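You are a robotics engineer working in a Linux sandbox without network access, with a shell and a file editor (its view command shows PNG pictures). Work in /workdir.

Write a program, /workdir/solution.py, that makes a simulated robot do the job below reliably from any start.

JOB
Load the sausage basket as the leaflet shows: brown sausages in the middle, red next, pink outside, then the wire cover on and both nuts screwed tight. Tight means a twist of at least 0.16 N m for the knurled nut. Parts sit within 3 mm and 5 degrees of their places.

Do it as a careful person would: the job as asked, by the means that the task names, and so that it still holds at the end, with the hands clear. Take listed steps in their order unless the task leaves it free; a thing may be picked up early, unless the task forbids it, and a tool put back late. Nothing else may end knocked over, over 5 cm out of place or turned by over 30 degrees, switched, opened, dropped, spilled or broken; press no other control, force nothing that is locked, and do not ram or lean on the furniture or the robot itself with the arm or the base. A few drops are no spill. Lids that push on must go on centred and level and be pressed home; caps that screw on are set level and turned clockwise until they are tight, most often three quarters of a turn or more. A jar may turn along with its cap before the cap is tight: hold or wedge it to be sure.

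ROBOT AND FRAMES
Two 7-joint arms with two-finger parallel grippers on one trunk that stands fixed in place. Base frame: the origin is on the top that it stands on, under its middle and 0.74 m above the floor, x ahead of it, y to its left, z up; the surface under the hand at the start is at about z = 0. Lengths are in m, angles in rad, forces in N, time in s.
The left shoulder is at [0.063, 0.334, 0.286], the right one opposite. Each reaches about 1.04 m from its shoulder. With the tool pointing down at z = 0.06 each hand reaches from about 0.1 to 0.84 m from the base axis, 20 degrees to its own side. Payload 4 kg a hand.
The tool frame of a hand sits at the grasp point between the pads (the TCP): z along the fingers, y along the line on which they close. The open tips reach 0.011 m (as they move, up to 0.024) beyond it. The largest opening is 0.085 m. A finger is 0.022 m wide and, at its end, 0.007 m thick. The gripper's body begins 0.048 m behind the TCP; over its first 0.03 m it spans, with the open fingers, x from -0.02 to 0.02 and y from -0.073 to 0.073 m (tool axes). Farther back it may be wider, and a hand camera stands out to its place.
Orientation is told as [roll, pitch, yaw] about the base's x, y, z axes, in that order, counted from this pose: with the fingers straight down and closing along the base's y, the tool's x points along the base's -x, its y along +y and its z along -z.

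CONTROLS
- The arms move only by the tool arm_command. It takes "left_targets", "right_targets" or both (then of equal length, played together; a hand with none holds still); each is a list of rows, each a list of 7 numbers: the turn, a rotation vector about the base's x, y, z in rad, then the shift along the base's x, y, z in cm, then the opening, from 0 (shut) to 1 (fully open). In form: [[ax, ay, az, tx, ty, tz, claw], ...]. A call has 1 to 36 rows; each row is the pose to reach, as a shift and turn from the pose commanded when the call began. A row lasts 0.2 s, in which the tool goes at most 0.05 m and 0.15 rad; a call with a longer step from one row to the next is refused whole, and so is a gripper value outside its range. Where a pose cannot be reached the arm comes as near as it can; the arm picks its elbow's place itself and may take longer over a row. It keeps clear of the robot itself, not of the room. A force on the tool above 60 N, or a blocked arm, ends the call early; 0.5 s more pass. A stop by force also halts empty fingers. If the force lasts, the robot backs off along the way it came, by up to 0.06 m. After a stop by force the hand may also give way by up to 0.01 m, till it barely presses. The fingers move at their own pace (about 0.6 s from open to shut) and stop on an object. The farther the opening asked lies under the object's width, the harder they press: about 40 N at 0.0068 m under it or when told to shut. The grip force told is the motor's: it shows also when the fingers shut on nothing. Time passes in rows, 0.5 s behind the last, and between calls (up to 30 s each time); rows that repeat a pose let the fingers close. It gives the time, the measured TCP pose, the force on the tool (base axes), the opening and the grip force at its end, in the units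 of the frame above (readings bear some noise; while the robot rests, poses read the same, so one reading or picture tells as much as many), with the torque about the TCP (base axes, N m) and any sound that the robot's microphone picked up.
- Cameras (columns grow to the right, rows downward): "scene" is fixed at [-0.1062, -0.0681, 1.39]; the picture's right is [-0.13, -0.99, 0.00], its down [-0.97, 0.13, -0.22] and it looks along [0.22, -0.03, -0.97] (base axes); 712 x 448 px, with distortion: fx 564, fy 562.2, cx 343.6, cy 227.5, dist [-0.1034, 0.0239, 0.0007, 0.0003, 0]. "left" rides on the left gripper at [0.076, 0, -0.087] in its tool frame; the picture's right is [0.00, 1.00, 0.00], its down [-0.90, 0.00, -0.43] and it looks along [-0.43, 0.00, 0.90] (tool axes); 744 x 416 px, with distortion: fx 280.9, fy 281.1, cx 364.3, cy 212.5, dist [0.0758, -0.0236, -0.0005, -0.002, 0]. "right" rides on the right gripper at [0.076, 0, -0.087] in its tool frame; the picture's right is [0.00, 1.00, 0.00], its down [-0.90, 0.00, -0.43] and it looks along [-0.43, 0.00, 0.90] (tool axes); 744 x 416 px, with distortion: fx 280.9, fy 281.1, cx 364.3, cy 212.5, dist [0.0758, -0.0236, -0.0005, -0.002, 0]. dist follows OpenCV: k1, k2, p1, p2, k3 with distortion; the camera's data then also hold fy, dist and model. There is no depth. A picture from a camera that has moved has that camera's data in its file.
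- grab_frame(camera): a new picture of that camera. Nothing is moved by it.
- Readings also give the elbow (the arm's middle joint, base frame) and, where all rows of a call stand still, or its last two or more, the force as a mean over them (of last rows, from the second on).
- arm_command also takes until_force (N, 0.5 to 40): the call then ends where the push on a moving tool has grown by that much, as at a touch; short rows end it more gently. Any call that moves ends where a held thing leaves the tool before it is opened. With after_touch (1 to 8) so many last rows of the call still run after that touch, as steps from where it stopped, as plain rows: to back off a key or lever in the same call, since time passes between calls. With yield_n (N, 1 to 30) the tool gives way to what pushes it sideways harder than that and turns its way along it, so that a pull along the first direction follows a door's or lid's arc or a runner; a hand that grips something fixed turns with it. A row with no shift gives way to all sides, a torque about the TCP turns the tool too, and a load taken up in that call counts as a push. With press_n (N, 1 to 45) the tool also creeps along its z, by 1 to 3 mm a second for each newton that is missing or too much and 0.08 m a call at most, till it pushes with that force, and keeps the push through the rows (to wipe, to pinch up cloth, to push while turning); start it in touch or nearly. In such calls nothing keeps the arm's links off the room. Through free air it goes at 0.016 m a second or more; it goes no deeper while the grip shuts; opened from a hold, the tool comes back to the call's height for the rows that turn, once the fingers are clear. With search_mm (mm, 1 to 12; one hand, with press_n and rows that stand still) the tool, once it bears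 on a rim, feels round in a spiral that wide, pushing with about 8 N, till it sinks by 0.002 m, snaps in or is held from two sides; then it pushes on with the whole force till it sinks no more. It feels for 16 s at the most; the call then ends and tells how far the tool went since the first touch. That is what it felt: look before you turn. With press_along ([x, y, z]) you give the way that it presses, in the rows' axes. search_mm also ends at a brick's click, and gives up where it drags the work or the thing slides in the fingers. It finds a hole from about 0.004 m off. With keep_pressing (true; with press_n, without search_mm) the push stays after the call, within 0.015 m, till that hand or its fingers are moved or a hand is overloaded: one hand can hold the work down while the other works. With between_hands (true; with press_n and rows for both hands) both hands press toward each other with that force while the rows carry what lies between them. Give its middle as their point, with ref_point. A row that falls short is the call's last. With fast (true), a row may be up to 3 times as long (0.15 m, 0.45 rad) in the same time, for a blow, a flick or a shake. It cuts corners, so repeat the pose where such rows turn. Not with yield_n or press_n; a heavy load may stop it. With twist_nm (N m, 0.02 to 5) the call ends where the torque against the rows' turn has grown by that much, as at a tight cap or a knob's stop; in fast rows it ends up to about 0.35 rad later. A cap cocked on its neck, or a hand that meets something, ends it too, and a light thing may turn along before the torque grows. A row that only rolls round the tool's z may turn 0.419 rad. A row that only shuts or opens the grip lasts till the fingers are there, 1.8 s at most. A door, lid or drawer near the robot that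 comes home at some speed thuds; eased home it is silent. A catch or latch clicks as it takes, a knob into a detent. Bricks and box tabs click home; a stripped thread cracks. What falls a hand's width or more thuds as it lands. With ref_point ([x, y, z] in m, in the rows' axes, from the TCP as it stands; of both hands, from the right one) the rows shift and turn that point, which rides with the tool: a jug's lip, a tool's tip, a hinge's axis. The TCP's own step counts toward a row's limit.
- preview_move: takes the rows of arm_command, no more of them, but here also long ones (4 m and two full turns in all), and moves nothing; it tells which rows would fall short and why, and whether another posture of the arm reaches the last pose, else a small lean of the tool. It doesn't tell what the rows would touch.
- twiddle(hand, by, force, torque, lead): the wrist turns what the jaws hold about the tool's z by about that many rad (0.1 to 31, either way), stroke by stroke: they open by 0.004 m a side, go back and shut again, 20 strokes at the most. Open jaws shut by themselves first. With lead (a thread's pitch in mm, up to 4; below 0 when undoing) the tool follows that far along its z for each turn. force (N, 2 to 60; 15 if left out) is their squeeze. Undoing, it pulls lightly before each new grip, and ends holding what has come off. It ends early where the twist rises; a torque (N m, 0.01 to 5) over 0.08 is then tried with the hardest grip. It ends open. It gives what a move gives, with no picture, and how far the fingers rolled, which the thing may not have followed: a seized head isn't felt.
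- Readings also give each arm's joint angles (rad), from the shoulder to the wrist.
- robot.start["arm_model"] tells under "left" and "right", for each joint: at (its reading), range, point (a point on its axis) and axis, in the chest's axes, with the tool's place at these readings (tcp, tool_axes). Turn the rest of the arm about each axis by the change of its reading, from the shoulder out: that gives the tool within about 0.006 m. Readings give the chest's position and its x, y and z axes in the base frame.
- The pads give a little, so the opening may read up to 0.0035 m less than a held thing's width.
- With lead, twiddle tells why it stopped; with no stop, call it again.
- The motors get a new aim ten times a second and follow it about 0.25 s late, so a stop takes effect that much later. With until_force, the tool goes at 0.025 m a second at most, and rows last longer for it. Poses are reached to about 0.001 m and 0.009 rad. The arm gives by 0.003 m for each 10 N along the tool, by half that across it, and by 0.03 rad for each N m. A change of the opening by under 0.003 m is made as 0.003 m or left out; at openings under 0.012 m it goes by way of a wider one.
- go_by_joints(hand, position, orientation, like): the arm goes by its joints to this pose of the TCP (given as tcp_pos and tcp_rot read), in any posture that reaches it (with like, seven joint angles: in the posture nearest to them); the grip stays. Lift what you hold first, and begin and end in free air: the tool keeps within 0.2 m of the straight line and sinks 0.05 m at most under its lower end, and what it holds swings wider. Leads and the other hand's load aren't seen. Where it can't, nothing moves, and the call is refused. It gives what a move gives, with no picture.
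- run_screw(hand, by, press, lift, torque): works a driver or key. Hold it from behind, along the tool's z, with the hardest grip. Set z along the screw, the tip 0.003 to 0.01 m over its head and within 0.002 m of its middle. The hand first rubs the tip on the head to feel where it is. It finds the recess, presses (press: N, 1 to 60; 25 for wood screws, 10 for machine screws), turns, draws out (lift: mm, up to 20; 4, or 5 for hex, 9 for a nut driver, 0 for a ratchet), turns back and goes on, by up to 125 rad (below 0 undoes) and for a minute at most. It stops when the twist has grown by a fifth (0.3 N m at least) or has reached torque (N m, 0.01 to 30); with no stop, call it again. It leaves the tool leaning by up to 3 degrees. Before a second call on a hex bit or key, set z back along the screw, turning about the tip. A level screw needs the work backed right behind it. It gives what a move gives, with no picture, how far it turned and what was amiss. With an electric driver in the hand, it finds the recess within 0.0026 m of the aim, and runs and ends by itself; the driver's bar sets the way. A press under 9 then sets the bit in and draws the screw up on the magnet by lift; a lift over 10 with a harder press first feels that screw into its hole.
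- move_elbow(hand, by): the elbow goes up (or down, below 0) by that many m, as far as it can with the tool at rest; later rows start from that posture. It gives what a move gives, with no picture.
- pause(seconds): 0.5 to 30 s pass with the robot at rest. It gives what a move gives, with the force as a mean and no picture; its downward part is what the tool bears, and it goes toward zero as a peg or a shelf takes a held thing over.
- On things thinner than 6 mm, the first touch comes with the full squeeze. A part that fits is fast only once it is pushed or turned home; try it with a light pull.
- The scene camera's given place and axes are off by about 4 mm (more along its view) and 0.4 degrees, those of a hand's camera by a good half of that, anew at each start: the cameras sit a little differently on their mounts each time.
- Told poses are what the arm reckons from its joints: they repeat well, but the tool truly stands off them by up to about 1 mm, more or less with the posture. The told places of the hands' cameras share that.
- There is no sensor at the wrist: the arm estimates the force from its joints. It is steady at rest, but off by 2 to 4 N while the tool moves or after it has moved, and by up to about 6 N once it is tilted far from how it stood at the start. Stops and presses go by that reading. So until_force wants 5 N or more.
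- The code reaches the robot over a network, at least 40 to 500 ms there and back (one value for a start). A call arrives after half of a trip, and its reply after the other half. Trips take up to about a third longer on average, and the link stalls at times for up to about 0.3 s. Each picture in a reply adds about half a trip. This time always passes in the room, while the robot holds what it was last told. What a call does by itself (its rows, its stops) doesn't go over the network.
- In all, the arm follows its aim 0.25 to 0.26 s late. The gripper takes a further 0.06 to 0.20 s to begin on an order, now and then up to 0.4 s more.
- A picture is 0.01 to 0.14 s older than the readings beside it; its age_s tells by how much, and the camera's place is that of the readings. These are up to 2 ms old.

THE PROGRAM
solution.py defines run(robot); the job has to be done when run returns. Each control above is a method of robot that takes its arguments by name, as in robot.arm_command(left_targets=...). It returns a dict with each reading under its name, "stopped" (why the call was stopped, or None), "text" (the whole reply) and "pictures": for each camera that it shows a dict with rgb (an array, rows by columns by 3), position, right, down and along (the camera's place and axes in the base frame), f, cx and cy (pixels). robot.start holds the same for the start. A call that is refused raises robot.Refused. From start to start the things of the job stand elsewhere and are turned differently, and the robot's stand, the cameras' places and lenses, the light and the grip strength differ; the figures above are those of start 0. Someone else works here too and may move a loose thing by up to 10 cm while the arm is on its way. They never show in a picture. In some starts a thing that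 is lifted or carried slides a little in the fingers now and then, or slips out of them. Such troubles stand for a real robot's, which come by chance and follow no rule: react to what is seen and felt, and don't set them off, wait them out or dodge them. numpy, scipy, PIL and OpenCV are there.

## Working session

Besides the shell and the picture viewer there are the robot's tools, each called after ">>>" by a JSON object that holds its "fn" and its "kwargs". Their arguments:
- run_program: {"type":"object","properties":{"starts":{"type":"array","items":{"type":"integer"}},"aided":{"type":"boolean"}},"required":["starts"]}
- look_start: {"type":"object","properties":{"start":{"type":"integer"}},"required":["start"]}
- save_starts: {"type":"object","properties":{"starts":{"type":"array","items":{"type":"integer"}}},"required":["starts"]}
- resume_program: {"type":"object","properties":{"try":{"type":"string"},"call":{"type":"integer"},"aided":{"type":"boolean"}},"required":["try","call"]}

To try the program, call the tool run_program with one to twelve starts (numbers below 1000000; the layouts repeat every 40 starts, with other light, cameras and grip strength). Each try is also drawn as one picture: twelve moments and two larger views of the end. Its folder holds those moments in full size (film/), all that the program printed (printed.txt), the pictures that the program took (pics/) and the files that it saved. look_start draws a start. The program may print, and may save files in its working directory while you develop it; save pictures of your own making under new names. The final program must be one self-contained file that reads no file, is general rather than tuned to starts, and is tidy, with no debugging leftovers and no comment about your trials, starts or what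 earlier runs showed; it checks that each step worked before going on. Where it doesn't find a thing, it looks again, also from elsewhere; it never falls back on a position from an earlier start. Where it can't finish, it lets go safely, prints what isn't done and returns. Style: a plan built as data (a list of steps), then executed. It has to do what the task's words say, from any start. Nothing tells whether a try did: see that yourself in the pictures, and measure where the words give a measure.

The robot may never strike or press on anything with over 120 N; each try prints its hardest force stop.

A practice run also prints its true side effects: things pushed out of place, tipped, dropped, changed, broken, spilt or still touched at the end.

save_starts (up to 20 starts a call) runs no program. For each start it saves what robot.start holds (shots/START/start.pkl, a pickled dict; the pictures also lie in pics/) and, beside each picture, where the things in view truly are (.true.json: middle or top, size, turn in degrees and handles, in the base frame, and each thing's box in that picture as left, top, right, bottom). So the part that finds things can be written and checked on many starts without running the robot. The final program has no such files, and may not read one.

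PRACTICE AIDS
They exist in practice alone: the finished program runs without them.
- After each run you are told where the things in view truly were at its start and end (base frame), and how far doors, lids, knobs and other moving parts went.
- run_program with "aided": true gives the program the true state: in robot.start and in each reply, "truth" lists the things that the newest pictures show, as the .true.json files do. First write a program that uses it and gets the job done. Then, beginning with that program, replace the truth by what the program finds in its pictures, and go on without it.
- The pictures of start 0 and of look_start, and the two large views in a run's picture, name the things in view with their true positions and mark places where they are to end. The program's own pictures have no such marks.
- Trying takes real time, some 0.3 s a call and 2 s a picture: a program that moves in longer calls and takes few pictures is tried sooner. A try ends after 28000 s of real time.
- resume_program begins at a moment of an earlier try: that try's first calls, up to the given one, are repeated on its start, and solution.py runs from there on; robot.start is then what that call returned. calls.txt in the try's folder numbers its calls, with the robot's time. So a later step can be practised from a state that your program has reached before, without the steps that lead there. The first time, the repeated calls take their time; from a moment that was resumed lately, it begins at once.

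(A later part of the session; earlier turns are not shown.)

```bash
cd /workdir; cat src/b_arm.py src/f_body.py
```

```text
# ---------------------------------------------------------------- the robot's shape

def finger_reach(opening):
    """How far the finger tips stand out beyond the TCP."""
    return np.sqrt(0.057 ** 2 - (opening / 2 - 0.0063) ** 2) - 0.033


def hand_balls(opening):
    """The hand as balls (x, y, z, radius) in the tool frame."""
    tip, half = finger_reach(opening), opening / 2
    balls = [(0, 0, -0.072, 0.03), (0, 0, -0.11, 0.042), (0, 0, -0.16, 0.048), (0, 0, -0.21, 0.05),
             (0.08, 0, -0.095, 0.03), (0.05, 0.025, -0.165, 0.028), (0.05, -0.025, -0.165, 0.028)]
    for side in (1, -1):
        balls += [(0, side * (0.034 + 0.4 * half), -0.066, 0.024), (0, side * (half + 0.014), tip - 0.057, 0.018),
                  (0, side * (half + 0.008), tip - 0.036, 0.012), (0, side * (half + 0.008), tip - 0.023, 0.007)]
        balls += [(x, side * (half + 0.0035), tip - z, 0.004) for x in (-0.007, 0.007) for z in (0.004, 0.016)]
    return np.array(balls)


class Arm:
    """Kinematics of one arm; all methods take many postures at once."""
    UPPER, FORE, HAND = 0.4208, 0.3143, 0.3095
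    LOW = np.array([-3.054, -2.199, -3.054, 0.035, -3.054, -2.042, -3.054])
    HIGH = np.array([3.054, 2.199, 3.054, 2.531, 3.054, 2.042, 3.054])
    RADII = np.array([0.05, 0.055, 0.07, 0.05, 0.045, 0.045, 0.062, 0.048])

    def __init__(self, hand):
        side = 1 if hand == "left" else -1
        self.shoulder = np.array([0.06, 0.33 * side, 0.2859])
        self.offsets = 0.0117 * side, -0.0128 * side
        self.signs = np.array([-side, 1, side, 1, side, 1, side])
        self.column = rod(self.shoulder * (1, 1, 0), self.shoulder, 0.05)

    def forward(self, joints):
        """Shoulder, elbow, wrist, TCP and the tool's axes."""
        t = np.moveaxis(joints * self.signs, -1, 0)
        first = turn(2, t[0]) @ turn(1, t[1])
        upper = first @ turn(2, t[2])
        fore = upper @ turn(1, t[3])
        tool = fore @ turn(2, t[4]) @ turn(1, t[5]) @ turn(2, t[6] + np.pi)
        shoulder = self.shoulder + self.offsets[0] * first[..., 1]
        elbow = shoulder + self.UPPER * upper[..., 2] + self.offsets[1] * upper[..., 1]
        wrist = elbow + self.FORE * fore[..., 2]
        return shoulder, elbow, wrist, wrist + self.HAND * tool[..., 2], tool

    def tool(self, joints):
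        return pose(*self.forward(joints)[3:])

    def stretch(self, tool):
        """From the shoulder to the wrist."""
        return carry(tool, -self.HAND * Z) - self.shoulder

    def within_reach(self, tool):
        return 0.25 < norm(self.stretch(tool)) < 0.72

    def solve(self, tool):
        """The postures that reach a pose, finely spaced along the first joint."""
        reach, side = self.stretch(tool), self.offsets[1]
        t0 = np.arctan2(reach[1], reach[0]) + np.linspace(-1.6, 1.6, 129)
        u = reach @ turn(2, t0) - self.offsets[0] * Y
        bend = (norm(u) ** 2 - side ** 2 - self.UPPER ** 2 - self.FORE ** 2) / (2 * self.UPPER * self.FORE)
        t3 = np.arccos(np.clip(bend, -1, 1))
        out, up = self.FORE * np.sin(t3), self.UPPER + self.FORE * bend
        swivel = u[:, 1] / np.hypot(out, side)
        real = (abs(bend) < 1) & (abs(swivel) < 1)
        t2 = np.arcsin(np.clip(swivel, -1, 1)) - np.arctan2(side, out)
        t1 = np.arctan2(u[:, 0], u[:, 2]) - np.arctan2(out * np.cos(t2) - side * np.sin(t2), up)
        m = np.swapaxes(turn(2, t0) @ turn(1, t1) @ turn(2, t2) @ turn(1, t3), 1, 2) @ tool[:3, :3]
        t4, t5 = np.arctan2(m[:, 1, 2], m[:, 0, 2]), np.arccos(np.clip(m[:, 2, 2], -1, 1))
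        t6 = np.arctan2(m[:, 2, 1], -m[:, 2, 0]) - np.pi
        joints = wrap(np.stack([t0, t1, t2, t3, t4, t5, t6], 1)[real]) * self.signs
        return joints[self.slack(joints) > 0.1]

    def slack(self, joints):
        return np.minimum(joints - self.LOW, self.HIGH - joints).min(-1)

    def balls(self, joints):
        """The middles of balls of RADII along the links, then the TCP and the tool's axes."""
        shoulder, elbow, wrist, tcp, axes = self.forward(joints)
        points = [shoulder + (elbow - shoulder) * f for f in (0.5, 0.75, 1)]
        points += [elbow + (wrist - elbow) * f for f in (0.25, 0.5, 0.75, 1)] + [wrist + 0.055 * axes[..., 2]]
        return np.stack(points, -2), tcp, axes

    def solids(self, joints):
        shoulder, elbow, wrist, tcp, axes = self.forward(joints)
        tool = pose(tcp, axes)
        return [rod(shoulder, elbow, 0.065), rod(elbow, wrist, 0.06), rod(wrist, carry(tool, -0.1 * Z), 0.05),
                box(tool, (0, -0.045, -0.17), (0.07, 0.045, -0.07), 0.03),
                box(tool, (0, -0.045, -0.07), (0, 0.045, 0.005), 0.022)]


ARMS = {hand: Arm(hand) for hand in HANDS}
TRUNK = [arm.column for arm in ARMS.values()] + [
    rod((0, 0, 0), (0, 0, 0.07), 0.052), rod((0.01, 0, 0.09), (-0.05, 0, 0.12), 0.04),
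    rod((0, 0, 0.09), (-0.2, 0, 0.75), 0.035)]
HEAD = rod((-0.15, 0.03, 0.83), (-0.15, -0.03, 0.83), 0.11)


def rest_postures(edge):
    """The arms fold back out of the way; with the fence close by, the right one stays in front and goes high."""
    right = [-0.3, -0.8, -0.25, 1.45, 0, 1.85, 0] if edge < -0.405 else [0.6, 0.25, 0.25, 0.8, 0, 1.75, 0]
    return {"left": np.array([-0.5, -0.35, 0, 1.45, 0, 1.7, 0]), "right": np.array(right)}


class Space:
    """The room that one arm has, given the tall things, the other arm and what the hand holds."""
    TRAVEL_HEIGHT = 0.085

    def __init__(self, hand, tall, other_joints, opening, load=()):
        self.arm, other = ARMS[hand], other_hand(hand)
        self.solids = [*tall, *TRUNK, HEAD]
        self.solids += [(*solid[:3], solid[3] + 0.015) for solid in ARMS[other].solids(other_joints)]
        self.opening, self.balls = opening, np.vstack([hand_balls(opening), *load])

    def hand_gap(self, tool, small=()):
        """Clearance of the hand; of the small things, all but its fingers keeps a wider berth."""
        points, radii = carry(tool, self.balls[:, :3]), self.balls[:, 3]
        gaps = distance(points, self.solids), distance(points, small) - 0.02 * (radii > 0.025), points[:, 2]
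        return (np.min(gaps, 0) - radii).min()

    def link_gap(self, joints):
        points, tcp, axes = self.arm.balls(joints)
        gap = np.minimum(distance(points, self.solids), points[..., 2] - self.TRAVEL_HEIGHT) - Arm.RADII
        camera = tcp + axes @ (0.06, 0, -0.12)
        return np.minimum(gap.min(-1), norm(points[..., :3, :] - camera[..., None, :]).min(-1) - 0.13)

    def travel_gap(self, joints):
        """Clearance on the way, where the hand stays above the things on the table."""
        tcp, axes = self.arm.forward(joints)[3:]
        points = tcp[..., None, :] + self.balls[:, :3] @ np.swapaxes(axes, -1, -2)
        gap = np.minimum(distance(points, self.solids), points[..., 2] - self.TRAVEL_HEIGHT) - self.balls[:, 3]
        return np.minimum(gap.min(-1), self.link_gap(joints))

    def posture(self, tools, leap=0.7):
        """The easiest posture for the first pose from which the others follow: (strain, joints) or None."""
        if not all(self.arm.within_reach(tool) for tool in tools):
            return None
        for count, tool in enumerate(tools):
            joints = self.arm.solve(tool)
            gap = self.link_gap(joints)
            joints, gap = joints[gap > 0.012], gap[gap > 0.012]
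            if not len(joints):
                return None
            strain = (20 * np.maximum(0.07 - gap, 0) + 2 * np.maximum(0.4 - self.arm.slack(joints), 0)
                      + 2 * np.maximum(0.7 - joints[:, 3], 0) + 2 * np.maximum(0.5 - abs(joints[:, 5]), 0)
                      + 2 * np.maximum(abs(joints[:, 0]) - 1.7, 0) + 2 * np.maximum(-0.6 - joints[:, 1], 0)
                      + 0.3 * joints[:, 2] ** 2)
            if count == 0:
                first, last, worst = joints, joints, strain
                continue
            steps = abs(last[:, None] - joints).max(-1)
            nearest = norm(last[:, None] - joints).argmin(1)
            worst = np.maximum(worst, strain[nearest]) + 99 * (steps[np.arange(len(last)), nearest] > leap)
            last = joints[nearest]
        return (worst.min(), first[worst.argmin()]) if worst.min() < 99 else None

    def route(self, start, goal, random):
        """Postures from start to goal with clear straight joint moves between them."""
        ends = self.travel_gap(np.array([start, goal]))

        def clear(a, b):
            way = np.linspace(a, b, int(abs(b - a).max() / 0.03) + 2)
            least = np.minimum(ends[0] - 0.002 + 0.03 * norm(way - start), ends[1] - 0.002 + 0.03 * norm(way - goal))
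            return bool((self.travel_gap(way) > np.minimum(least, 0.02)).all())

        if clear(start, goal):
            return [goal]
        for spread in (0.15, 0.3, 0.5, 0.8):
            vias = start + (goal - start) * random.random((400, 1)) + random.normal(0, spread, (400, 7))
            downward = self.arm.forward(vias)[4][:, 2, 2] < -0.55
            vias = vias[downward & (self.arm.slack(vias) > 0.1) & (self.travel_gap(vias) > 0.035)]
            outs = [via for via in vias[np.argsort(norm(vias - start))][:40] if clear(start, via)]
            ins = [via for via in vias[np.argsort(norm(vias - goal))][:40] if clear(via, goal)]
            pairs = sorted(itertools.product(outs, ins),
                           key=lambda p: norm(p[0] - start) + norm(p[1] - p[0]) + norm(goal - p[1]))
            for out, into in pairs[:60]:
                if clear(out, into):
                    vias = [into] if clear(start, into) else [out] if clear(out, goal) else [out, into]
                    return [*vias, goal]
        raise Trouble("no clear way for the arm")


def other_hand(hand):
    return HANDS[1 - HANDS.index(hand)]


# ---------------------------------------------------------------- moving

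STRIDES = (0.9,) * 6 + (1.4,)       # how far each joint turns in one joint move


def change(start, end):
    """The rotation vector and the shift from one pose to another, in the base's axes."""
    return Rotation.from_matrix(end[:3, :3] @ start[:3, :3].T).as_rotvec(), end[:3, 3] - start[:3, 3]


class Body:
    """The robot's controls, in terms of poses."""

    def __init__(self, robot):
        self.robot, self.reply = robot, robot.start
        self.aims = {hand: self.tool(hand) for hand in HANDS}     # the poses last commanded
        self.asked = dict.fromkeys(HANDS, FULL_OPENING)
        self.random = np.random.default_rng(0)

    def joints(self, hand):
        return np.array(self.reply[hand + "_joint angles"])

    def tool(self, hand):
        axes = Rotation.from_euler("xyz", self.reply[hand + "_tcp_rot"]).as_matrix() @ DOWN
        return pose(self.reply[hand + "_tcp_pos"], axes)

    def opening(self, hand):
        return self.reply[hand + "_opening"]

    def upward_force(self, hand):
        return self.reply[hand + "_ft_force"][2]

    def solids(self):
        return TRUNK + [solid for hand in HANDS for solid in ARMS[hand].solids(self.joints(hand))]

    def call(self, control, **arguments):
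        """Runs a control and tells why it was stopped, if it was."""
        try:
            self.reply = getattr(self.robot, control)(**arguments)
        except self.robot.Refused as refusal:
            raise Trouble(f"{control} was refused: {refusal}") from None
        return self.reply["stopped"]

    def travel(self, hand, goal, space):
        """Goes to a posture by short joint moves along a clear route."""
        arm, here = ARMS[hand], self.joints(hand)
        for via in space.route(here, goal, self.random):
            for joints in np.linspace(here, via, int(max(abs(via - here) / STRIDES)) + 2)[1:]:
                tool = arm.tool(joints)
                stop = self.call("go_by_joints", hand=hand, position=tool[:3, 3].tolist(), like=joints.tolist(),
                                 orientation=Rotation.from_matrix(tool[:3, :3] @ DOWN).as_euler("xyz").tolist())
                self.aims[hand] = self.tool(hand) if stop else tool
                if stop or norm(arm.balls(self.joints(hand))[0] - arm.balls(joints)[0]).max() > 0.03:
                    raise Trouble(stop or "the arm came to another posture")
            here = via

    def follow(self, hand, tools, opening=None, **options):
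        """Sets the fingers, then goes through the poses, one a row; tells why it was stopped, if it was."""
        here = self.aims[hand]
        if opening not in (None, self.asked[hand]):
            self.asked[hand], tools = opening, [here, *tools]
        if not tools:
            return None
        rows = [np.r_[spin, 100 * shift, self.asked[hand] / FULL_OPENING].tolist()
                for spin, shift in (change(here, tool) for tool in tools)]
        stop = self.call("arm_command", **{hand + "_targets": rows}, **options)
        self.aims[hand] = self.tool(hand) if stop else tools[-1]
        return stop

    def line(self, hand, tool, step):
        """Poses from the one last commanded to the tool pose, at most a step apart."""
        here = self.aims[hand]
        spin, shift = change(here, tool)
        count = int(max(norm(shift) / step, norm(spin) / 0.1)) + 1
        return [pose(here[:3, 3] + shift * f, Rotation.from_rotvec(spin * f).as_matrix() @ here[:3, :3])
                for f in np.linspace(0, 1, count + 1)[1:]]

    def move(self, hand, tool, step=0.02):
        """Goes straight through free air, and corrects if the pose reads wrong."""
        for within in (0.0012, 0.0018, 0.003):
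            stop = self.follow(hand, self.line(hand, tool, step) + [tool])
            if stop:
                raise Trouble(stop)
            if norm(self.tool(hand)[:3, 3] - tool[:3, 3]) < within:
                return
            self.aims[hand] = self.tool(hand)
        raise Trouble("the hand did not come to its pose")

    def lower(self, hand, tool, force):
        """Goes slowly down to the pose or to a touch; tells how far above the pose the hand is.

        The force reading wavers, so a stop far above the pose is only believed the second time.
        """
        for _ in range(2):
            stop = self.follow(hand, self.line(hand, tool, 0.003), until_force=force)
            short = self.tool(hand)[2, 3] - tool[2, 3]
            if stop:
                self.aims[hand] = shifted(tool, short * Z)
            if not stop or short < 0.0035:
                break
        return short

    def fingers(self, hand, opening):
        self.follow(hand, [], opening)
```

```bash
cd /workdir; cat src/c_things.py; cat tools/job.py tools/replay.py tools/lib.py
```

```text
# ---------------------------------------------------------------- things, and ways to take them

BASKET_BARS = [np.sort(bar, 0) for side in (1, -1) for bar in (     # rails, end bars and racks, each by two corners
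    ((-0.137, side * 0.056, 0.005), (0.137, side * 0.063, 0.0228)),
    ((side * 0.1163, -0.056, 0.005), (side * 0.137, 0.056, 0.0127)),
    ((-0.1163, side * 0.0283, 0.005), (0.1163, side * 0.0378, 0.0135)))]
WIRE_RADIUS = 0.00125
COVER_WIRES = ([((-0.127, y, 0.002), (0.127, y, 0.002)) for y in (0.0501, 0.0331, 0.0161, -0.0161, -0.0331, -0.0501)]
               + [((x, -0.05, 0.006), (x, 0.05, 0.006)) for x in (0.04, -0.04)]
               + [((x, y, 0.0026), (x, 5 * y, 0.0026)) for x in (0.127, -0.127) for y in (0.01, -0.01)])


@dataclass(eq=False)
class Thing:
    """Sausages and nuts have their frame in the middle, basket and cover at the underside."""
    kind: str
    frame: np.ndarray
    turned: float = None    # how far a nut is screwed on, once its thread has caught
    tight: bool = False
    doubt: float = 0.01     # how far off the frame may be
    seen: bool = False      # whether the newest picture showed it
    dazzled: bool = False   # whether that picture was burnt out there
    held: bool = False
    placed: bool = False    # whether the inspections found it in its seat
    offsets: tuple = ()     # how far from its seat each of them saw it
    colours: tuple = ()     # what each clear look took a sausage for
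    hemmed: bool = False    # whether the fingers met something on their way round it
    lost: bool = False

    @property
    def place(self):
        return self.frame[:3, 3]

    @property
    def fallen(self):
        return self.frame[2, 2] < 0.85

    def solids(self):
        frame = self.frame
        if self.kind in SAUSAGES:
            return [box(frame, -SAUSAGE_HALF * X, SAUSAGE_HALF * X, SAUSAGE_RADIUS)]
        if self.kind == "nut":
            return [box(frame, (-0.005, -0.005, -0.001), (0.005, 0.005, 0.001), 0.007)]
        if self.kind == "cover":
            return [box(frame, (-0.13, -0.052, 0), (0.13, 0.052, 0.003)),
                    box(frame, (-0.05, -0.009, 0.006), (0.05, 0.009, 0.043))]
        return ([box(frame, *bar) for bar in BASKET_BARS]
                + [box(frame, (-0.117, y - 0.005, 0), (0.117, y + 0.005, 0.027)) for y in (0.033, -0.033)]
                + [box(frame, (x, 0, 0), (x, 0, top - radius), radius)
                   for x in (STUD_X, -STUD_X) for top, radius in ((STUD_SHOULDER, 0.007), (STUD_TOP, 0.003))])

    def blinds(self):
        """The solids that hide what lies behind them."""
        if self.kind != "cover":
            return self.solids()
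        return self.solids()[1:] + [box(self.frame, *np.sort(wire, 0), WIRE_RADIUS) for wire in COVER_WIRES]


@dataclass(eq=False)
class Goal:
    """Where a thing is to go: a frame on another thing or, without one, on the table."""
    seat: np.ndarray
    base: Thing = None

    @property
    def frame(self):
        return self.base.frame @ self.seat if self.base else self.seat


@dataclass
class Grip:
    """How the fingers take one kind of thing."""
    width: float        # the opening that reads when it is held
    squeeze: float      # the opening to ask for
    ready: float        # the opening on the way down
    release: float      # the opening that lets it go
    middle: float       # the height in the thing's frame that the fingers aim at
    depth: float        # how far below that the tips go
    floor: float        # how far below that a corner of the tips may go
    yaws: tuple
    rolls: tuple
    shifts: tuple
    outline: list       # the thing as balls, in its frame
    rough: bool = False     # whether it only serves to move the thing to a better spot

    def tool(self, pitch, shift=0.0):
        """The tool's pose in the thing's frame."""
        axes = turn(1, pitch) @ DOWN
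        corner = 0.004 + 0.007 * abs(np.sin(pitch)) - 0.004 * abs(np.cos(pitch))
        tip = (shift + 0.005 * axes[0, 2], 0, self.middle + np.sign(axes[2, 2]) * min(self.depth, self.floor - corner))
        return pose(tip - finger_reach(self.width) * axes[:, 2], axes)

    def load(self, in_hand):
        """The held thing as balls in the tool frame."""
        balls = np.array(self.outline, float)
        return [np.column_stack([carry(in_hand, balls[:, :3]), balls[:, 3]])]


GRIPS = dict.fromkeys(SAUSAGES, Grip(
    0.0223, 0.0195, 0.034, 0.029, 0.0, 0.0065, 0.009, (0, np.pi), (0, 0.15, -0.15, 0.3, -0.3), (0, 0.013, -0.013),
    [(x, 0, 0, SAUSAGE_RADIUS) for x in np.linspace(-SAUSAGE_HALF, SAUSAGE_HALF, 5)]))
GRIPS["cover"] = Grip(
    0.018, 0.0, 0.04, 0.034, HANDLE_Z, 0.012, 0.016, (0, np.pi), (0,), (0,),
    [(x, y, 0.003, 0.003) for x in np.linspace(-0.134, 0.134, 7) for y in (-0.05, 0.05)])
GRIPS["nut"] = Grip(
    0.0248, 0.0, 0.04, 0.033, 0.0, 0.004, 0.006, tuple(np.arange(12) * np.pi / 6), (0,), (0,),
    [(0, 0, 0, 0.008)])
ROUGH_GRIPS = dict.fromkeys(SAUSAGES, [     # wide fingers set askew turn a sausage their way as they shut
    replace(GRIPS["red"], ready=opening, yaws=(skew, -skew, np.pi + skew, np.pi - skew), rough=True)
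    for skew, opening in ((0.45, 0.055), (0.9, 0.08))])
ROUGH_GRIPS["nut"] = [replace(GRIPS["nut"], yaws=tuple(np.arange(24) * np.pi / 12), rough=True)]
TIPS_OVER_SAUSAGE = Grip(0.0, 0.0, 0.0, 0.0, SAUSAGE_RADIUS + 0.005, 0.0, 0.0, (0, np.pi), (0,), (0,), [])
PITCHES = (0, 0.15, -0.15, 0.3, -0.3, 0.45, -0.45, 0.6, -0.6, 0.8, -0.8, 0.95, -0.95)
NEAR, HOVER = 0.028, 0.075


def approach(tool):
    """The poses from which a hand comes to a tool pose: from afar along its fingers, then straight down."""
    near = shifted(tool, NEAR * Z)
    return [shifted(near, -HOVER * tool[:3, 2]), near, tool]


@dataclass
class Reach:
    """A way to bring a hand to a frame: the frame is turned by `variant`, and the tool stands at `tool` in that."""
    cost: float
    target: object
    variant: np.ndarray
    tool: np.ndarray
    joints: np.ndarray
    opening: float
    sweep: float

    def tool_at(self, frame):
        return frame @ self.variant @ self.tool


def screwed(tool, centre, angle):
    """A tool pose turned clockwise about the upright through a point, going down with the thread."""
    axes = turn(2, -angle)
    return pose(centre - axes @ centre - Z * NUT_LEAD * angle / (2 * np.pi), axes) @ tool


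def tilt_cost(tool, need_of_view=1):
    """Upright fingers are best; leaning the camera toward the table also spoils its view."""
    pitch = leaning(tool @ pose(axes=DOWN))
    if abs(pitch) > 1.05 or abs(tool[2, 1]) > 0.35:
        return np.inf
    return 0.4 * abs(pitch) + 0.7 * need_of_view * max(-pitch, 0)


def easiest_reach(space, targets, tool, variants, start, toll, bound, sweep):
    """Of (target, frame, small solids) and (cost, variant), the cheapest Reach under the bound, or None.

    The toll gives the cost of a tool pose. With a sweep, the hand must also be able to turn that far about the target.
    """
    best = None
    for (cost, variant), (target, frame, small) in itertools.product(variants, targets):
        tools = approach(frame @ variant @ tool)
        cost += toll(tools[2])
        if cost >= bound:
            continue
        tools += [screwed(tools[2], frame[:3, 3], a) for a in np.linspace(0, sweep, int(np.ceil(sweep / 0.5)) + 1)[1:]]
        if not all(space.arm.within_reach(t) for t in tools):
            continue
        gap = min(space.hand_gap(t) for t in tools[:2] + tools[3:])
        fit = min(space.hand_gap(t, small) for t in tools[2:]) if gap > 0.008 else -1
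        if fit < -0.007 or space.hand_gap(tools[2]) < -0.0005:
            continue
        cost += 30 * max(0.025 - gap, 0) + 400 * max(0.001 - fit, 0)
        found = space.posture(tools) if cost < bound else None
        if found:
            cost += found[0] + 0.03 * norm(found[1] - start)
            if cost < bound:
                best, bound = Reach(cost, target, variant, tool, found[1], space.opening, sweep), cost
    return best


def variants_of(yaws, rolls, fingers=None, floor=1.0):
    """The turns of a frame that serve alike, with their costs. The fingers' balls are raised above the floor."""
    variants = []
    for roll, yaw in itertools.product(rolls, yaws):
        axes = turn(2, yaw) @ turn(0, roll)
        lift = 0 if fingers is None or not roll else max((fingers[:, 3] - fingers[:, :3] @ axes[2]).max() - floor, 0)
        variants.append((3 * abs(roll) + 500 * lift, pose(lift * Z, axes)))
    return variants


def leaflet_solid(frame, half_width=0.21):
    """A leaflet that leans back from the middle of its front foot."""
    return box(frame @ pose(axes=turn(1, np.pi / 6)), (0, -half_width, -0.05), (0.15, half_width, 0.305))


def tall_things(edge, leaflet):
    """Fence, leaflets and the next job's gear; a leaflet that is not yet seen may stand anywhere at the back."""
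    room = np.eye(4)
    return [box(room, (-2, -3, -1), (2, edge - 0.02, 3)), box(room, (0.9, -3, -1), (2, 3, 3)),
            box(room, (0.1, edge + 0.94, -1), (2, 3, 0.25)), leaflet_solid(lying(0.44, edge + 1.18, 0, 0), 0.4),
            leaflet_solid(lying(0.44, edge + 0.4, 0, 0), 0.4) if leaflet is None else leaflet_solid(leaflet)]
import sys,pickle,time; sys.path.insert(0,'/workdir/tmp')
open('/workdir/tmp/prog.py','w').write(''.join(open(f'/workdir/src/{f}.py').read() for f in 'a_head b_arm c_things d_view e_table f_body g_job'.split()))
from prog import *
import prog
np.set_printoptions(precision=3,suppress=True,linewidth=200)
def load(run): return pickle.load(open(f'/workdir/tmp/job_{run}.pkl','rb'))
"""replays a recorded run through the program and pickles the job at the n-th printed trouble that holds a text: replay.py run text [n]"""
import sys,pickle,types,builtins
sys.path.insert(0,'/workdir/tmp')
open('/workdir/tmp/prog.py','w').write(''.join(open(f'/workdir/src/{f}.py').read() for f in 'a_head b_arm c_things d_view e_table f_body g_job'.split()))
import prog
run,text,n=sys.argv[1],sys.argv[2],int(sys.argv[3]) if len(sys.argv)>3 else 1
R=pickle.load(open(f'/workdir/runs/{run}/rec.pkl','rb'))
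class Fake:
    class Refused(Exception): pass
    start=R[0][2]; i=0
    def __getattr__(s,name):
        def f(**k):
            Fake.i+=1; nm,kk,rep=R[Fake.i]; assert nm==name,(Fake.i,nm,name)
            if isinstance(rep,str): raise s.Refused(rep)
            return rep
        return f
jobs=[]; init=prog.Job.__init__
def keep(s,r): jobs.append(s); init(s,r)
prog.Job.__init__=keep
def pr(*a):
    global n
    builtins.print(Fake.i,*a); n-=text in str(a[0])
    if n==0:
        j=jobs[0]; j.robot=j.body.robot=types.SimpleNamespace(start=R[0][2]); j.step=None; j.tries.clear(); pickle.dump(j,open(f'/workdir/tmp/job_{run}.pkl','wb')); sys.exit()
prog.print=pr
prog.run(Fake())
import sys,os,time; sys.path.insert(0,'/workdir/tools')
for _f in os.environ.get('SRC','a_head b_arm c_things d_view e_table dev_truth').split(): exec(compile(open(f'/workdir/src/{_f}.py').read(),_f,'exec'))
from data import *
np.set_printoptions(precision=2,suppress=True,linewidth=200)
def tool_of(r,h=None):
    h=h or r['camera']; return pose(r['reply'][h+'_tcp_pos'],Rotation.from_euler('xyz',r['reply'][h+'_tcp_rot']).as_matrix()@DOWN)
def draw(view,im,outline,frame,blinds=(),s=1,org=(0,0),col=(0,255,0)):
    line=outline(carry(inverse(frame),view.eye)); P=carry(frame,line[:,0]); seen=view.sees(P,blinds,0.001); uv=view.project(P)
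    for p,k in zip(uv,seen):
        if p[0]>-50: cv2.circle(im,tuple(np.round(((p-org+0.5)*s-0.5)*16).astype(int).tolist()),14,col if k else (255,0,255),-1,cv2.LINE_AA,4)
def zoom(rgb,x0,y0,w,h,s,g=0.75):
    im=cv2.copyMakeBorder(rgb,300,300,300,300,cv2.BORDER_CONSTANT)[y0+300:y0+h+300,x0+300:x0+w+300]
    return cv2.resize((255*(im/255.)**g).astype(np.uint8),None,fx=s,fy=s,interpolation=cv2.INTER_CUBIC)
def sheet(ims,cols,f='/workdir/tmp/g.png'):
    while len(ims)%cols: ims.append(np.zeros_like(ims[0]))
    cv2.imwrite(f,np.vstack([np.hstack(ims[i:i+cols]) for i in range(0,len(ims),cols)])[...,::-1])
def delta(a,b):
    d=inverse(a)@b; return np.r_[d[:3,3]*1000,np.degrees(Rotation.from_matrix(d[:3,:3]).as_rotvec())]
def resid(view,outline,material,frame,blinds=(),R=4):
    """per point: place, way out, offset of the nearest clear edge in mm, strength"""
    line=outline(carry(inverse(frame),view.eye)); seen=view.sees(carry(frame,line[:,0]),blinds,0.001); places,along,out=np.moveaxis(line[seen],1,0)
    if not seen.any(): return np.zeros((0,3,3)),np.zeros(0),np.zeros(0),np.zeros((0,3)),np.zeros(0,int)
    pixels=view.project(carry(frame,places)); flows=np.stack([view.project(carry(frame,places+1e-5*a))-pixels for a in np.eye(3)],-1)/1e-5
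    n=unit(np.einsum("nij,nj->ni",flows,along)@[[0,1],[-1,0]]); n*=np.sign(np.einsum("ni,nij,nj->n",n,flows,out))[:,None]; g=np.einsum("ni,nij->nj",n,flows)
    o=np.arange(-2*R-6,2*R+7)/2; e=view.edges(material,pixels[:,None]+o[:,None]*n[:,None],4); k=(e*np.exp(-.5*(o/R*1.5)**2)).argmax(1); w=e*(abs(o-o[k][:,None])<=1)
    return line[seen],(w@o)/(w.sum(1)+1e-9)/norm(g)*1000,e[np.arange(len(k)),k],unit(g),np.nonzero(seen)[0]
def calib(n):
    st=pickle.load(open(f'/workdir/shots/{n}/start.pkl','rb')) if n<40 else None; out={}
    for h in HANDS:
        v=View(st['pictures'][h]); T=tool_of(dict(reply=st),h); loc=inverse(v.frame)@T; line=pad_outline(st[h+'_opening'])
        L=np.stack([carry(loc,line[:,0]),line[:,1]@loc[:3,:3].T,line[:,2]@loc[:3,:3].T],1)
        m=max([match(v,lambda e:L,None,moved(v.frame,np.r_[dx,dy,0,0,0,0]),[.004]*3+[.004]*3,[],0.005) for dx in(0,.003,-.003) for dy in(0,.003,-.003)],key=lambda m:m.agreement)
        out[h]=(inverse(m.frame@loc)@v.frame,inverse(m.frame)@v.frame)
    return out
LOOK={'basket':(basket_outline,'dark',[.008,.008,.002,.006,.006,.05]),'cover':(cover_outline,'pale',[.008,.008,.002,.01,.01,.05]),'nut':(nut_outline,'brass',[.008,.008,.002,.01,.01,1e-4])}
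LOOK.update({k:(sausage_outline,k,[.008,.008,.005,1e-4,.1,.15]) for k in SAUSAGES})
def scenes(runs=RUNS,which=0):
    for run in runs:
        M=calib(int(run.split('start')[1])%40)
        for r in looks(run):
            h=r['camera']
            if h=='scene': continue
            T=tool_of(r); v=View(r['picture'],T@M[h][0] if which==0 else Camera(r['picture']).frame@M[h][1])
            bl=finger_blinds(T,r['reply'][h+'_opening'])+TRUNK+[s for a in HANDS for s in ARMS[a].solids(np.array(r['reply'][a+'_joint angles']))[:2 if a==h else 5]]
            things=to_things(r['truth'])[0]
            for t in things:
                t.held=bool(r['held']) and r['held'][1]==t.kind and norm(carry(t.frame,GRIPS[t.kind].middle*Z)-carry(T,0.02*Z))<0.03
                t.bl=bl+[s for u in things if u is not t for s in u.blinds()]+(t.solids()[1:] if t.kind=='cover' else [])
            r['run']=run; yield r,v,T,things
def recs(run):
    """the looks of a recorded run: (record, view, tool, true things)"""
    R=pickle.load(open(f'/workdir/runs/{run}/rec.pkl','rb')); st=R[0][2]; reply=st; n=0
    M={h:true_mount(st['pictures'][h],tool_of(dict(reply=st),h),st[h+'_opening']) for h in HANDS}
    for name,k,rep in R[1:]:
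        if isinstance(rep,str): continue
        if name!='grab_frame': reply=rep; continue
        n+=1; h=k['camera']
        if h=='scene': continue
        r=dict(camera=h,reply=reply,picture=rep['pictures'][h],truth=rep.get('truth',[]),name=f'{run}:{n}',i=n,run=run)
        r['bl']=finger_blinds(tool_of(r),reply[h+'_opening'])+TRUNK+[s for a in HANDS for s in ARMS[a].solids(np.array(reply[a+'_joint angles']))[:2 if a==h else 5]]
        r['view']=lambda r=r,h=h:View(r['picture'],tool_of(r)@M[h]); yield r
```

```bash
cd /workdir; export OMP_NUM_THREADS=1; head -40 runs/039_start156/log.txt; cat src/d_view.py | sed -n 1,290p
```

```text
  look0 l t0 z0.27 miss['basket', 'brown', 'red', 'pink'] co(-0.4,-0.1,-0.4,-0.2°)
  look0 r t0 z0.34 miss['basket', 'brown', 'red', 'pink'] co(-0.9,1.9,0.1,-0.4°)
  look1 r t41 z0.28 miss['brown', 'red'] co(-0.1,1.5,0.4,-0.4°) ba(-0.2,1.2,0.6,-0.5°)
  look2 r t64 z0.31 miss[] co(-1.8,-0.7,0.4,-0.3°) ba(-2.1,-1.3,0.5,-0.4°)
  look3 r t73 z0.25 miss[] co(-1.4,0.8,0.3,-0.6°) ba(-1.4,0.6,0.1,-0.6°)
inspect
  look4 l t85 z0.14 miss[] br(0.2,-0.3,-0.7,-0.3°)
  look5 l t89 z0.06 miss[] br(0.2,0.3,-0.7,-0.3°)
  lower short -0.3
take left brown open 0.022 F 7.9 cost 0.2 pitch -0.15
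  held a 0.7 s 1.0 [ 0.1 -0.1 -0.7] 0.1
  look6 l t104 z0.14 miss[] co(0.6,0.2,0.4,-0.2°) ba(0.5,-0.6,-0.3,-0.4°) br*(-0.7,-0.5,-0.7,-0.4°)
  held a 0.7 s 1.0 [-0.3 -0.  -0.2] -0.0
  look7 l t107 z0.07 miss[] ba(0.0,-0.3,-0.0,-0.4°) br*(-0.0,-0.6,-1.4,-0.5°)
  lower short 0.5
withdraw []
  look8 r t126 z0.24 miss[] co(0.6,0.2,0.4,-0.2°) ba(-0.4,1.1,0.0,-0.5°)
inspect br[-19.    0.3  24.5]P
  look9 r t138 z0.13 miss[] br(-1.4,-0.3,-0.6,-0.1°)
  look10 r t141 z0.06 miss[] br(-1.3,-0.1,-0.5,-0.1°) re(-1.4,0.3,-0.6,-0.1°)
  lower short -0.4
take right brown open 0.0223 F 10.6 cost 2.5 pitch 0.43
  held a 0.59 s 0.94 [-0.3  0.1 -0.1] -0.0
  look11 r t168 z0.14 miss[] ba(-1.6,-0.2,0.4,-0.6°) br*(-1.2,-0.3,-0.5,-0.5°)
  held a 0.73 s 0.96 [-0.3 -0.1 -0. ] -0.0
  look12 r t171 z0.07 miss[] ba(-1.1,-0.2,0.8,-0.6°) br*(-1.5,0.0,-0.2,-0.4°)
   stop arm_command stopped in row 8 (right hand): the force on the tool changed by as muc
  lower short 0.6
withdraw []
  look13 r t183 z0.21 miss[] co(-1.6,0.3,0.6,-0.4°) ba(-1.5,-0.2,0.8,-0.6°)
inspect br[19.6 -0.4 24.7]P br[-19.8  -0.1  24.6]P
  look14 l t203 z0.13 miss[] co(-1.6,0.3,0.6,-0.4°) ba(-1.5,-0.2,0.8,-0.6°) re(-0.7,-0.5,-0.7,0.4°)
  look15 l t206 z0.05 miss[] re(-0.3,-0.2,-0.8,0.5°)
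  lower short -0.1
take left red open 0.0229 F 15.3 cost 0.5 pitch 0.43
  held a 0.6 s 0.81 [0.2 0.  0.1] -0.0
  look16 l t219 z0.14 miss[] ba(-0.7,-0.6,0.6,-0.4°) re*(-0.7,-0.1,0.3,0.4°)
  held a 0.71 s 0.81 [ 0.2 -0.   0.2] -0.0
  look17 l t222 z0.07 miss[] ba(-0.4,-0.8,0.0,-0.5°) re*(0.0,-0.7,0.2,-0.2°)
  lower short 1.3


# ---------------------------------------------------------------- pictures

def ramp(values, zero, one):
    return np.clip((values - zero) / (one - zero), 0, 1)


def bells(values, middles, widths):
    """A row of weights for the values round each of the middles."""
    return np.exp(-0.5 * ((values - middles[:, None]) / widths[:, None]) ** 2)


def grid(xs, ys, z):
    return np.stack(np.broadcast_arrays(xs[:, None], ys, z), -1)


def struck(eye, points, solids, margin=0.0, beyond=0.0):
    """Which sight lines to the points, or that much farther, pass through one of the solids."""
    hit = np.zeros(points.shape[:-1], bool)
    lengths = norm(points - eye)
    for centre, axes, half, radius in solids:
        start, way = (eye - centre) @ axes, (points - eye) @ axes / lengths[..., None] + 1e-9
        near = -start / way - (half + radius + margin) / abs(way)
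        far = -start / way + (half + radius + margin) / abs(way)
        hit |= np.maximum(near.max(-1), 0) < np.minimum(far.min(-1), lengths + beyond)
    return hit


class Camera:
    """A lens at a place; its frame has x to the picture's right, y down and z along the view."""

    def __init__(self, picture, frame=None):
        axes = np.column_stack([picture[name] for name in ("right", "down", "along")])
        self.frame = pose(picture["position"], axes) if frame is None else frame
        self.focus, self.centre = np.array([picture["f"], picture["fy"]]), np.array([picture["cx"], picture["cy"]])
        self.lens, self.size = picture["dist"], np.array(picture["rgb"].shape[1::-1])

    @property
    def eye(self):
        return self.frame[:3, 3]

    def project(self, points):
        """Pixels; what lies far outside of the picture gets a pixel outside of it."""
        local = carry(inverse(self.frame), points)
        plane = local[..., :2] / np.maximum(local[..., 2:], 1e-3)
        x, y, square = plane[..., 0], plane[..., 1], (plane ** 2).sum(-1)
        k1, k2, p1, p2, k3 = self.lens
        bent = plane * (1 + square * (k1 + square * (k2 + square * k3)))[..., None]
        bent += np.stack([2 * p1 * x * y + p2 * (square + 2 * x * x), 2 * p2 * x * y + p1 * (square + 2 * y * y)], -1)
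        wide = np.sqrt(square) > 1.1 * norm(self.size / 2 / self.focus)
        return np.where(wide[..., None], -99.0, bent * self.focus + self.centre)

    def sees(self, points, blinds, margin=0.0):
        seen = (abs(self.project(points) - self.size / 2) < self.size / 2 - 5).all(-1)
        seen[seen] = ~struck(self.eye, points[seen], blinds, margin)
        return seen


class View(Camera):
    """A picture, with how much each pixel looks like each material. Colours are judged against the blue table."""

    def __init__(self, picture, frame=None):
        super().__init__(picture, frame)
        self.rgb = cv2.GaussianBlur(picture["rgb"].astype(np.float32), (0, 0), 0.5)
        white = ramp(self.rgb.min(-1), 238, 252)
        self.glare = cv2.erode(white, np.ones((5, 5)))
        logs = np.log(self.rgb + 10)
        tones = np.dstack([logs[..., 0] - logs[..., 1], logs[..., 1] - logs[..., 2], logs.mean(-1)])
        ground = grid(np.arange(-0.06, 0.7, 0.01), np.arange(-0.9, 0.6, 0.01), 0.0)
        ground = ground[self.sees(ground, []) & (unit(self.eye - ground)[..., 2] > 0.4)]
        samples = self.sample(tones, self.project(ground))
        samples = samples if len(samples) > 100 else tones[::8, ::8].reshape(-1, 3)
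        samples = samples[samples[:, 2] > np.percentile(samples[:, 2], 90) - 1.2]
        warmth = samples[:, :2].sum(1)
        table = np.median(samples[warmth < np.percentile(warmth, 10) + 0.08], 0)
        self.tones = tones - table.astype(np.float32) + np.float32([-0.19, -0.11, 0])
        red, yellow, light = np.moveaxis(self.tones, -1, 0)
        blue, rosy = ramp(red + yellow, -0.08, -0.22), ramp(yellow - red, 0.25, 0.1)
        self.materials = {
            "table": blue,
            "pink": np.dstack([np.maximum(ramp(red, -0.02, 0.12) * rosy, white / 2), 3 * ramp(red, -0.1, 0.12) * rosy]),
            "brown": np.dstack([ramp(red, 0.05, 0.15), 2 * ramp(red, -0.1, 0.25)]),
            "red": ramp(red, 0.12, 0.35),
            "brass": np.dstack([5 * np.maximum(yellow - np.maximum(red, 0) / 3 - 0.05, 0) * np.exp(light),
                                2 * light * ramp(yellow - np.maximum(red, 0), -0.02, 0.04) * (1 - blue),
                                ramp(yellow - np.maximum(red, 0), -0.05, 0.15)]),
            "dark": (1 - blue) * ramp(light, 0.1, -0.2) * ramp(red, 0.15, 0.07),
            "pale": (1 - blue) * ramp(light, -0.3, 0.05) * ramp(red, 0.2, 0.1)}

    @staticmethod
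    def sample(image, pixels):
        shape = pixels.shape[:-1] + image.shape[2:]
        if not pixels.size:
            return np.zeros(shape)
        rows = pixels.astype(np.float32).reshape(-1, pixels.shape[-2], 2)
        return cv2.remap(image, rows, None, cv2.INTER_LINEAR, borderMode=cv2.BORDER_REPLICATE).reshape(shape)

    def light(self, points):
        return self.sample(self.tones, self.project(points))[..., 2]

    def dazzled(self, points, material="pink"):
        """At which points a light material could hide in a burnt-out part of the picture."""
        return (self.sample(self.glare, self.project(points)) > 0.6) & (material in ("pink", "pale"))

    def edges(self, material, pixels, depth):
        """Along rows of points half a pixel apart: how clearly the material, judged over `depth`, ends at each."""
        slope = norm(np.gradient(self.sample(self.rgb, pixels), axis=1)) * 2
        sharp = (slope / (ndimage.maximum_filter1d(slope, 2 * depth + 1, axis=1) + 1e-3)) ** 4
        if material is None:
            return sharp * ramp(slope, 2, 14)
        side = np.r_[np.ones(depth - 1) / (depth - 1), 0]
        signs = np.atleast_3d(self.sample(self.materials[material], pixels))
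        step = ndimage.correlate1d(signs, np.r_[side, 0, -side[::-1]], axis=1).max(-1)
        return sharp * ramp(slope, 1, 5) * ramp(ndimage.maximum_filter1d(step, 3, axis=1), 0.05, 0.45)


# ---------------------------------------------------------------- outlines
# An outline is an array with three vectors for each of its points: place, direction, and the way out of the thing.

def straight(start, end, out, spacing=0.004):
    count = int(norm(np.subtract(end, start)) / spacing) + 2
    places = np.linspace(start, end, 2 * count + 1)[1::2]
    return np.stack(np.broadcast_arrays(places, unit(np.subtract(end, start)), unit(np.array(out, float))), 1)


def circle(centre, radius, axis=Z, count=28):
    first = unit(np.cross(axis, X if abs(axis[0]) < 0.7 else Y))
    angles = np.linspace(0, 2 * np.pi, count, endpoint=False)[:, None]
    out = first * np.cos(angles) + np.cross(axis, first) * np.sin(angles)
    return np.stack([centre + abs(radius) * out, np.cross(axis, out), np.sign(radius) * out], 1)


def rod_outline(eye, start, end, radius, spacing=0.004):
    along = unit(np.subtract(end, start))
    toward = eye - start - along * ((eye - start) @ along)
    lean = min(radius / (norm(toward) + 1e-9), 1)
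    outs = [lean * unit(toward) + side * np.sqrt(1 - lean ** 2) * np.cross(along, unit(toward)) for side in (1, -1)]
    return np.vstack([straight(start + radius * out, end + radius * out, out, spacing) for out in outs])


def bar_outline(eye, low, high):
    """The edges of a box between a face that shows and one that does not."""
    corners, parts = np.array([low, high]), []
    shows = [eye < corners[0], eye > corners[1]]
    for along, first, second in itertools.product(range(3), (0, 1), (0, 1)):
        i, j = (along + 1) % 3, (along + 2) % 3
        if shows[first][i] != shows[second][j]:
            ends, out = corners.copy(), np.zeros(3)
            ends[:, i], ends[:, j], out[[i, j]] = corners[first, i], corners[second, j], (first - 0.5, second - 0.5)
            parts.append(straight(*ends, out, 0.005))
    return np.vstack(parts)


def sausage_outline(eye):
    radius = 0.97 * SAUSAGE_RADIUS
    parts = [rod_outline(eye, -SAUSAGE_HALF * X, SAUSAGE_HALF * X, radius)]
    for end in (SAUSAGE_HALF * X, -SAUSAGE_HALF * X):
        lean, toward = radius / norm(eye - end), unit(eye - end)
        rim = circle(end + radius * lean * toward, radius * np.sqrt(1 - lean ** 2), toward)
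        parts.append(rim[(rim[:, 0] - end) @ end > 0])
    return np.vstack(parts)


def nut_outline(eye):
    """The rims and the bore that show; from the side, where the ridges mislead, the bare silhouette."""
    up = unit(eye)[2]
    parts = [circle(NUT_HALF * Z, NUT_RADIUS), circle(NUT_WAIST * Z, NUT_RADIUS)]
    parts += [circle(-NUT_HALF * Z, HUB_RADIUS, count=16)] * int(up < 0.4)
    parts += [rod_outline(eye, NUT_WAIST * Z, NUT_HALF * Z, NUT_RADIUS, 0.003)] * int(abs(up) < 0.8)
    parts += [rod_outline(eye, -NUT_HALF * Z, NUT_WAIST * Z, HUB_RADIUS, 0.003)] * int(abs(up) < 0.4)
    line = np.vstack(parts)
    steps = np.arange(-0.015 if -0.8 < up < 0.6 else 0.001, 0.016, 0.002)
    sights = line[:, 0] + 0.0002 * line[:, 2] + unit(eye - line[:, 0]) * steps[:, None, None]
    inside = norm(sights[..., :2]) < np.where(sights[..., 2] > NUT_WAIST, NUT_RADIUS, HUB_RADIUS)
    bore = [circle(np.sign(up) * NUT_HALF * Z, -BORE_RADIUS, count=14)] * int(abs(up) > 0.4)
    return np.vstack([line[~(inside & (abs(sights[..., 2]) < NUT_HALF)).any(0)], *bore])


def cover_outline(eye):
    wires = [rod_outline(eye, np.array(start), np.array(end), WIRE_RADIUS, 0.008) for start, end in COVER_WIRES]
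    eyelets = [circle(np.array([x, 0, 0.003]), radius, count=count)
               for x in (STUD_X, -STUD_X) for radius, count in ((0.0092, 28), (-0.0038, 14))]
    return np.vstack(wires + eyelets)


def basket_outline(eye):
    edges = np.vstack([bar_outline(eye, *bar) for bar in BASKET_BARS])
    beside = edges[:, 0] + 0.001 * edges[:, 2]
    return edges[~struck(eye, beside, Thing("basket", np.eye(4)).solids(), beyond=1.0)]


def leaflet_outline(eye):
    up = turn(1, np.pi / 6) @ Z * 0.3
    return np.vstack([straight(-0.21 * Y, 0.21 * Y, -X - Z, 0.01)]
                     + [straight(y * Y, y * Y + up, y * Y, 0.01) for y in (0.21, -0.21)])


THICKNESS = {"pink": 0.005, "brown": 0.004, "red": 0.004, "brass": 0.0015, "dark": 0.002, "pale": 0.001, None: 0.001}
EDGE_BIAS = 0.5     # pixels by which all edges of a thing may seem moved outward


@dataclass
class Match:
    frame: np.ndarray
    share: float = 0.0      # how much of the outline is in sight
    agreement: float = 0.0  # how well that part lies on edges of the picture
    doubt: float = 1.0      # how far off that may still leave the thing's ends


def moved(frame, by):
    return frame @ pose(by[:3], Rotation.from_rotvec(by[3:6]).as_matrix())


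def match(view, outline, material, frame, spread, blinds, reach=0.008):
    """Moves a frame, within the spread of its three shifts and three turns, till its outline lies on edges."""
    stiffness, total = np.diag(np.r_[spread, EDGE_BIAS] ** -2), np.zeros(7)
    for width in (reach, reach / 3, 0.0):
        line = outline(carry(inverse(frame), view.eye))
        seen = view.sees(carry(frame, line[:, 0]), blinds, 0.001) & ~view.dazzled(carry(frame, line[:, 0]), material)
        if seen.sum() < 12:
            return Match(frame)
        places, along, out = np.moveaxis(line[seen], 1, 0)
        pixels = view.project(carry(frame, places))
        flows = np.stack([view.project(carry(frame, places + 1e-5 * axis)) - pixels for axis in np.eye(3)], -1) / 1e-5
        normals = unit(np.einsum("nij,nj->ni", flows, along) @ [[0, 1], [-1, 0]])
        normals *= np.sign(np.einsum("ni,nij,nj->n", normals, flows, out))[:, None]
        gains = np.einsum("ni,nij->nj", normals, flows)
        slopes = np.column_stack([gains, np.cross(places, gains), np.ones(len(gains))])
        first = np.clip(width / 2 * norm(gains), 1.2, 14)
        depth = int(np.clip(2 * THICKNESS[material] * np.median(norm(gains)), 3, 18))
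        offsets = np.arange(-int(5 * first.max()) - depth, int(5 * first.max()) + depth + 1) / 2
        edges = view.edges(material, pixels[:, None] + offsets[:, None] * normals[:, None], depth)
        step = np.zeros(7)
        for narrowing in (1, 1, 0.7, 0.7, 0.5, 0.5):
            blur = np.maximum(first * narrowing, 0.9)
            pull = edges * bells(offsets, slopes @ step, blur)
            targets = pull @ offsets / (pull.sum(1) + 1e-9)
            weighted = slopes.T * 0.4 * pull.sum(1) / (pull.sum(1) + 1) / blur ** 2
            step = np.linalg.solve(weighted @ slopes + stiffness, weighted @ targets - stiffness @ total)
        frame, total = moved(frame, step), total + np.r_[step[:6], 0]
    found = (edges * bells(offsets, slopes @ step, np.maximum(0.0006 * norm(gains), 1))).max(1)
    sides = np.maximum(unit(gains[:, :2]) @ [[1, -1, 0, 0], [0, 0, 1, -1]], 0) ** 2
    agreement = np.prod((found @ sides + found.mean()) / (sides.sum(0) + 1)) ** 0.25
    errors = np.sqrt(np.diag(np.linalg.inv(0.4 * slopes.T @ slopes + stiffness)))
    error = max(*errors[:2], errors[5] * (abs(line[:, 0, 0]).max() - NUT_RADIUS))
    return Match(frame, seen.mean(), agreement, np.hypot(error, 0.004 * norm(frame[:3, 3] - view.eye)))


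PAD_EDGES = (   # from, to (in mm from the middle of a pad's tip) and the way out
    ((-11, 0, -6), (-11, 0, -34), -X), ((4, 0, 0), (-4, 0, 0), Z), ((11, 1, -3), (11, 6, -3), Z),
    ((11, 2, -37.5), (11, 6, -37.5), -Z), ((11, 7, -5), (11, 7, -35), Y), ((11, 1.5, -5), (11, 1.5, -35), -Y))


def pad_outline(opening):
    """The clear edges of both finger pads, in the tool frame."""
    tip = 0, opening / 2, finger_reach(opening)
    return np.vstack([straight(*(np.array([start, end]) / 1000 + tip) * mirror, out * mirror, 0.002)
                      for mirror in ((1, 1, 1), (1, -1, 1)) for start, end, out in PAD_EDGES])


def finger_blinds(tool, opening):
    """What a hand's own palm and fingers hide from its camera."""
    tip, half, blinds = finger_reach(opening), opening / 2, [box(tool, (-0.02, -0.04, -0.1), (0.02, 0.04, -0.05))]
    for side in (1, -1):
        own = tool @ pose((0, side * half, tip), np.diag([1, side, 1]))
        blinds += [box(own, (-0.01, 0.0012, -0.06), (0.01, 0.007, -0.002)),
                   box(own, (-0.007, 0.007, -0.06), (0.007, 0.016, -0.016)),
                   box(own, (-0.014, 0.002, -0.08), (0.014, 0.02, -0.046))]
        knuckle, joint = carry(own, (0, 0.022, -0.056)), carry(tool, (0, side * 0.054, -0.075))
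        blinds += [rod(knuckle + x * tool[:3, 0], joint + x * tool[:3, 0], 0.009) for x in (0.006, -0.006)]
    return blinds


def true_mount(picture, tool, opening):
    """The camera's frame on its tool, corrected by where the finger pads show; None if they are not made out."""
    view = View(picture)
    told = inverse(view.frame) @ tool
    pads = pad_outline(opening) @ told[:3, :3].T + np.outer((1, 0, 0), told[:3, 3])
    starts = [view.frame @ pose((x, y, 0)) for x, y in itertools.product((0, 0.003, -0.003), repeat=2)]
    best = max((match(view, lambda eye: pads, None, start, [0.004] * 6, [], 0.005) for start in starts),
               key=lambda found: found.agreement)
    return inverse(best.frame @ told) @ view.frame if best.agreement > 0.65 else None
```

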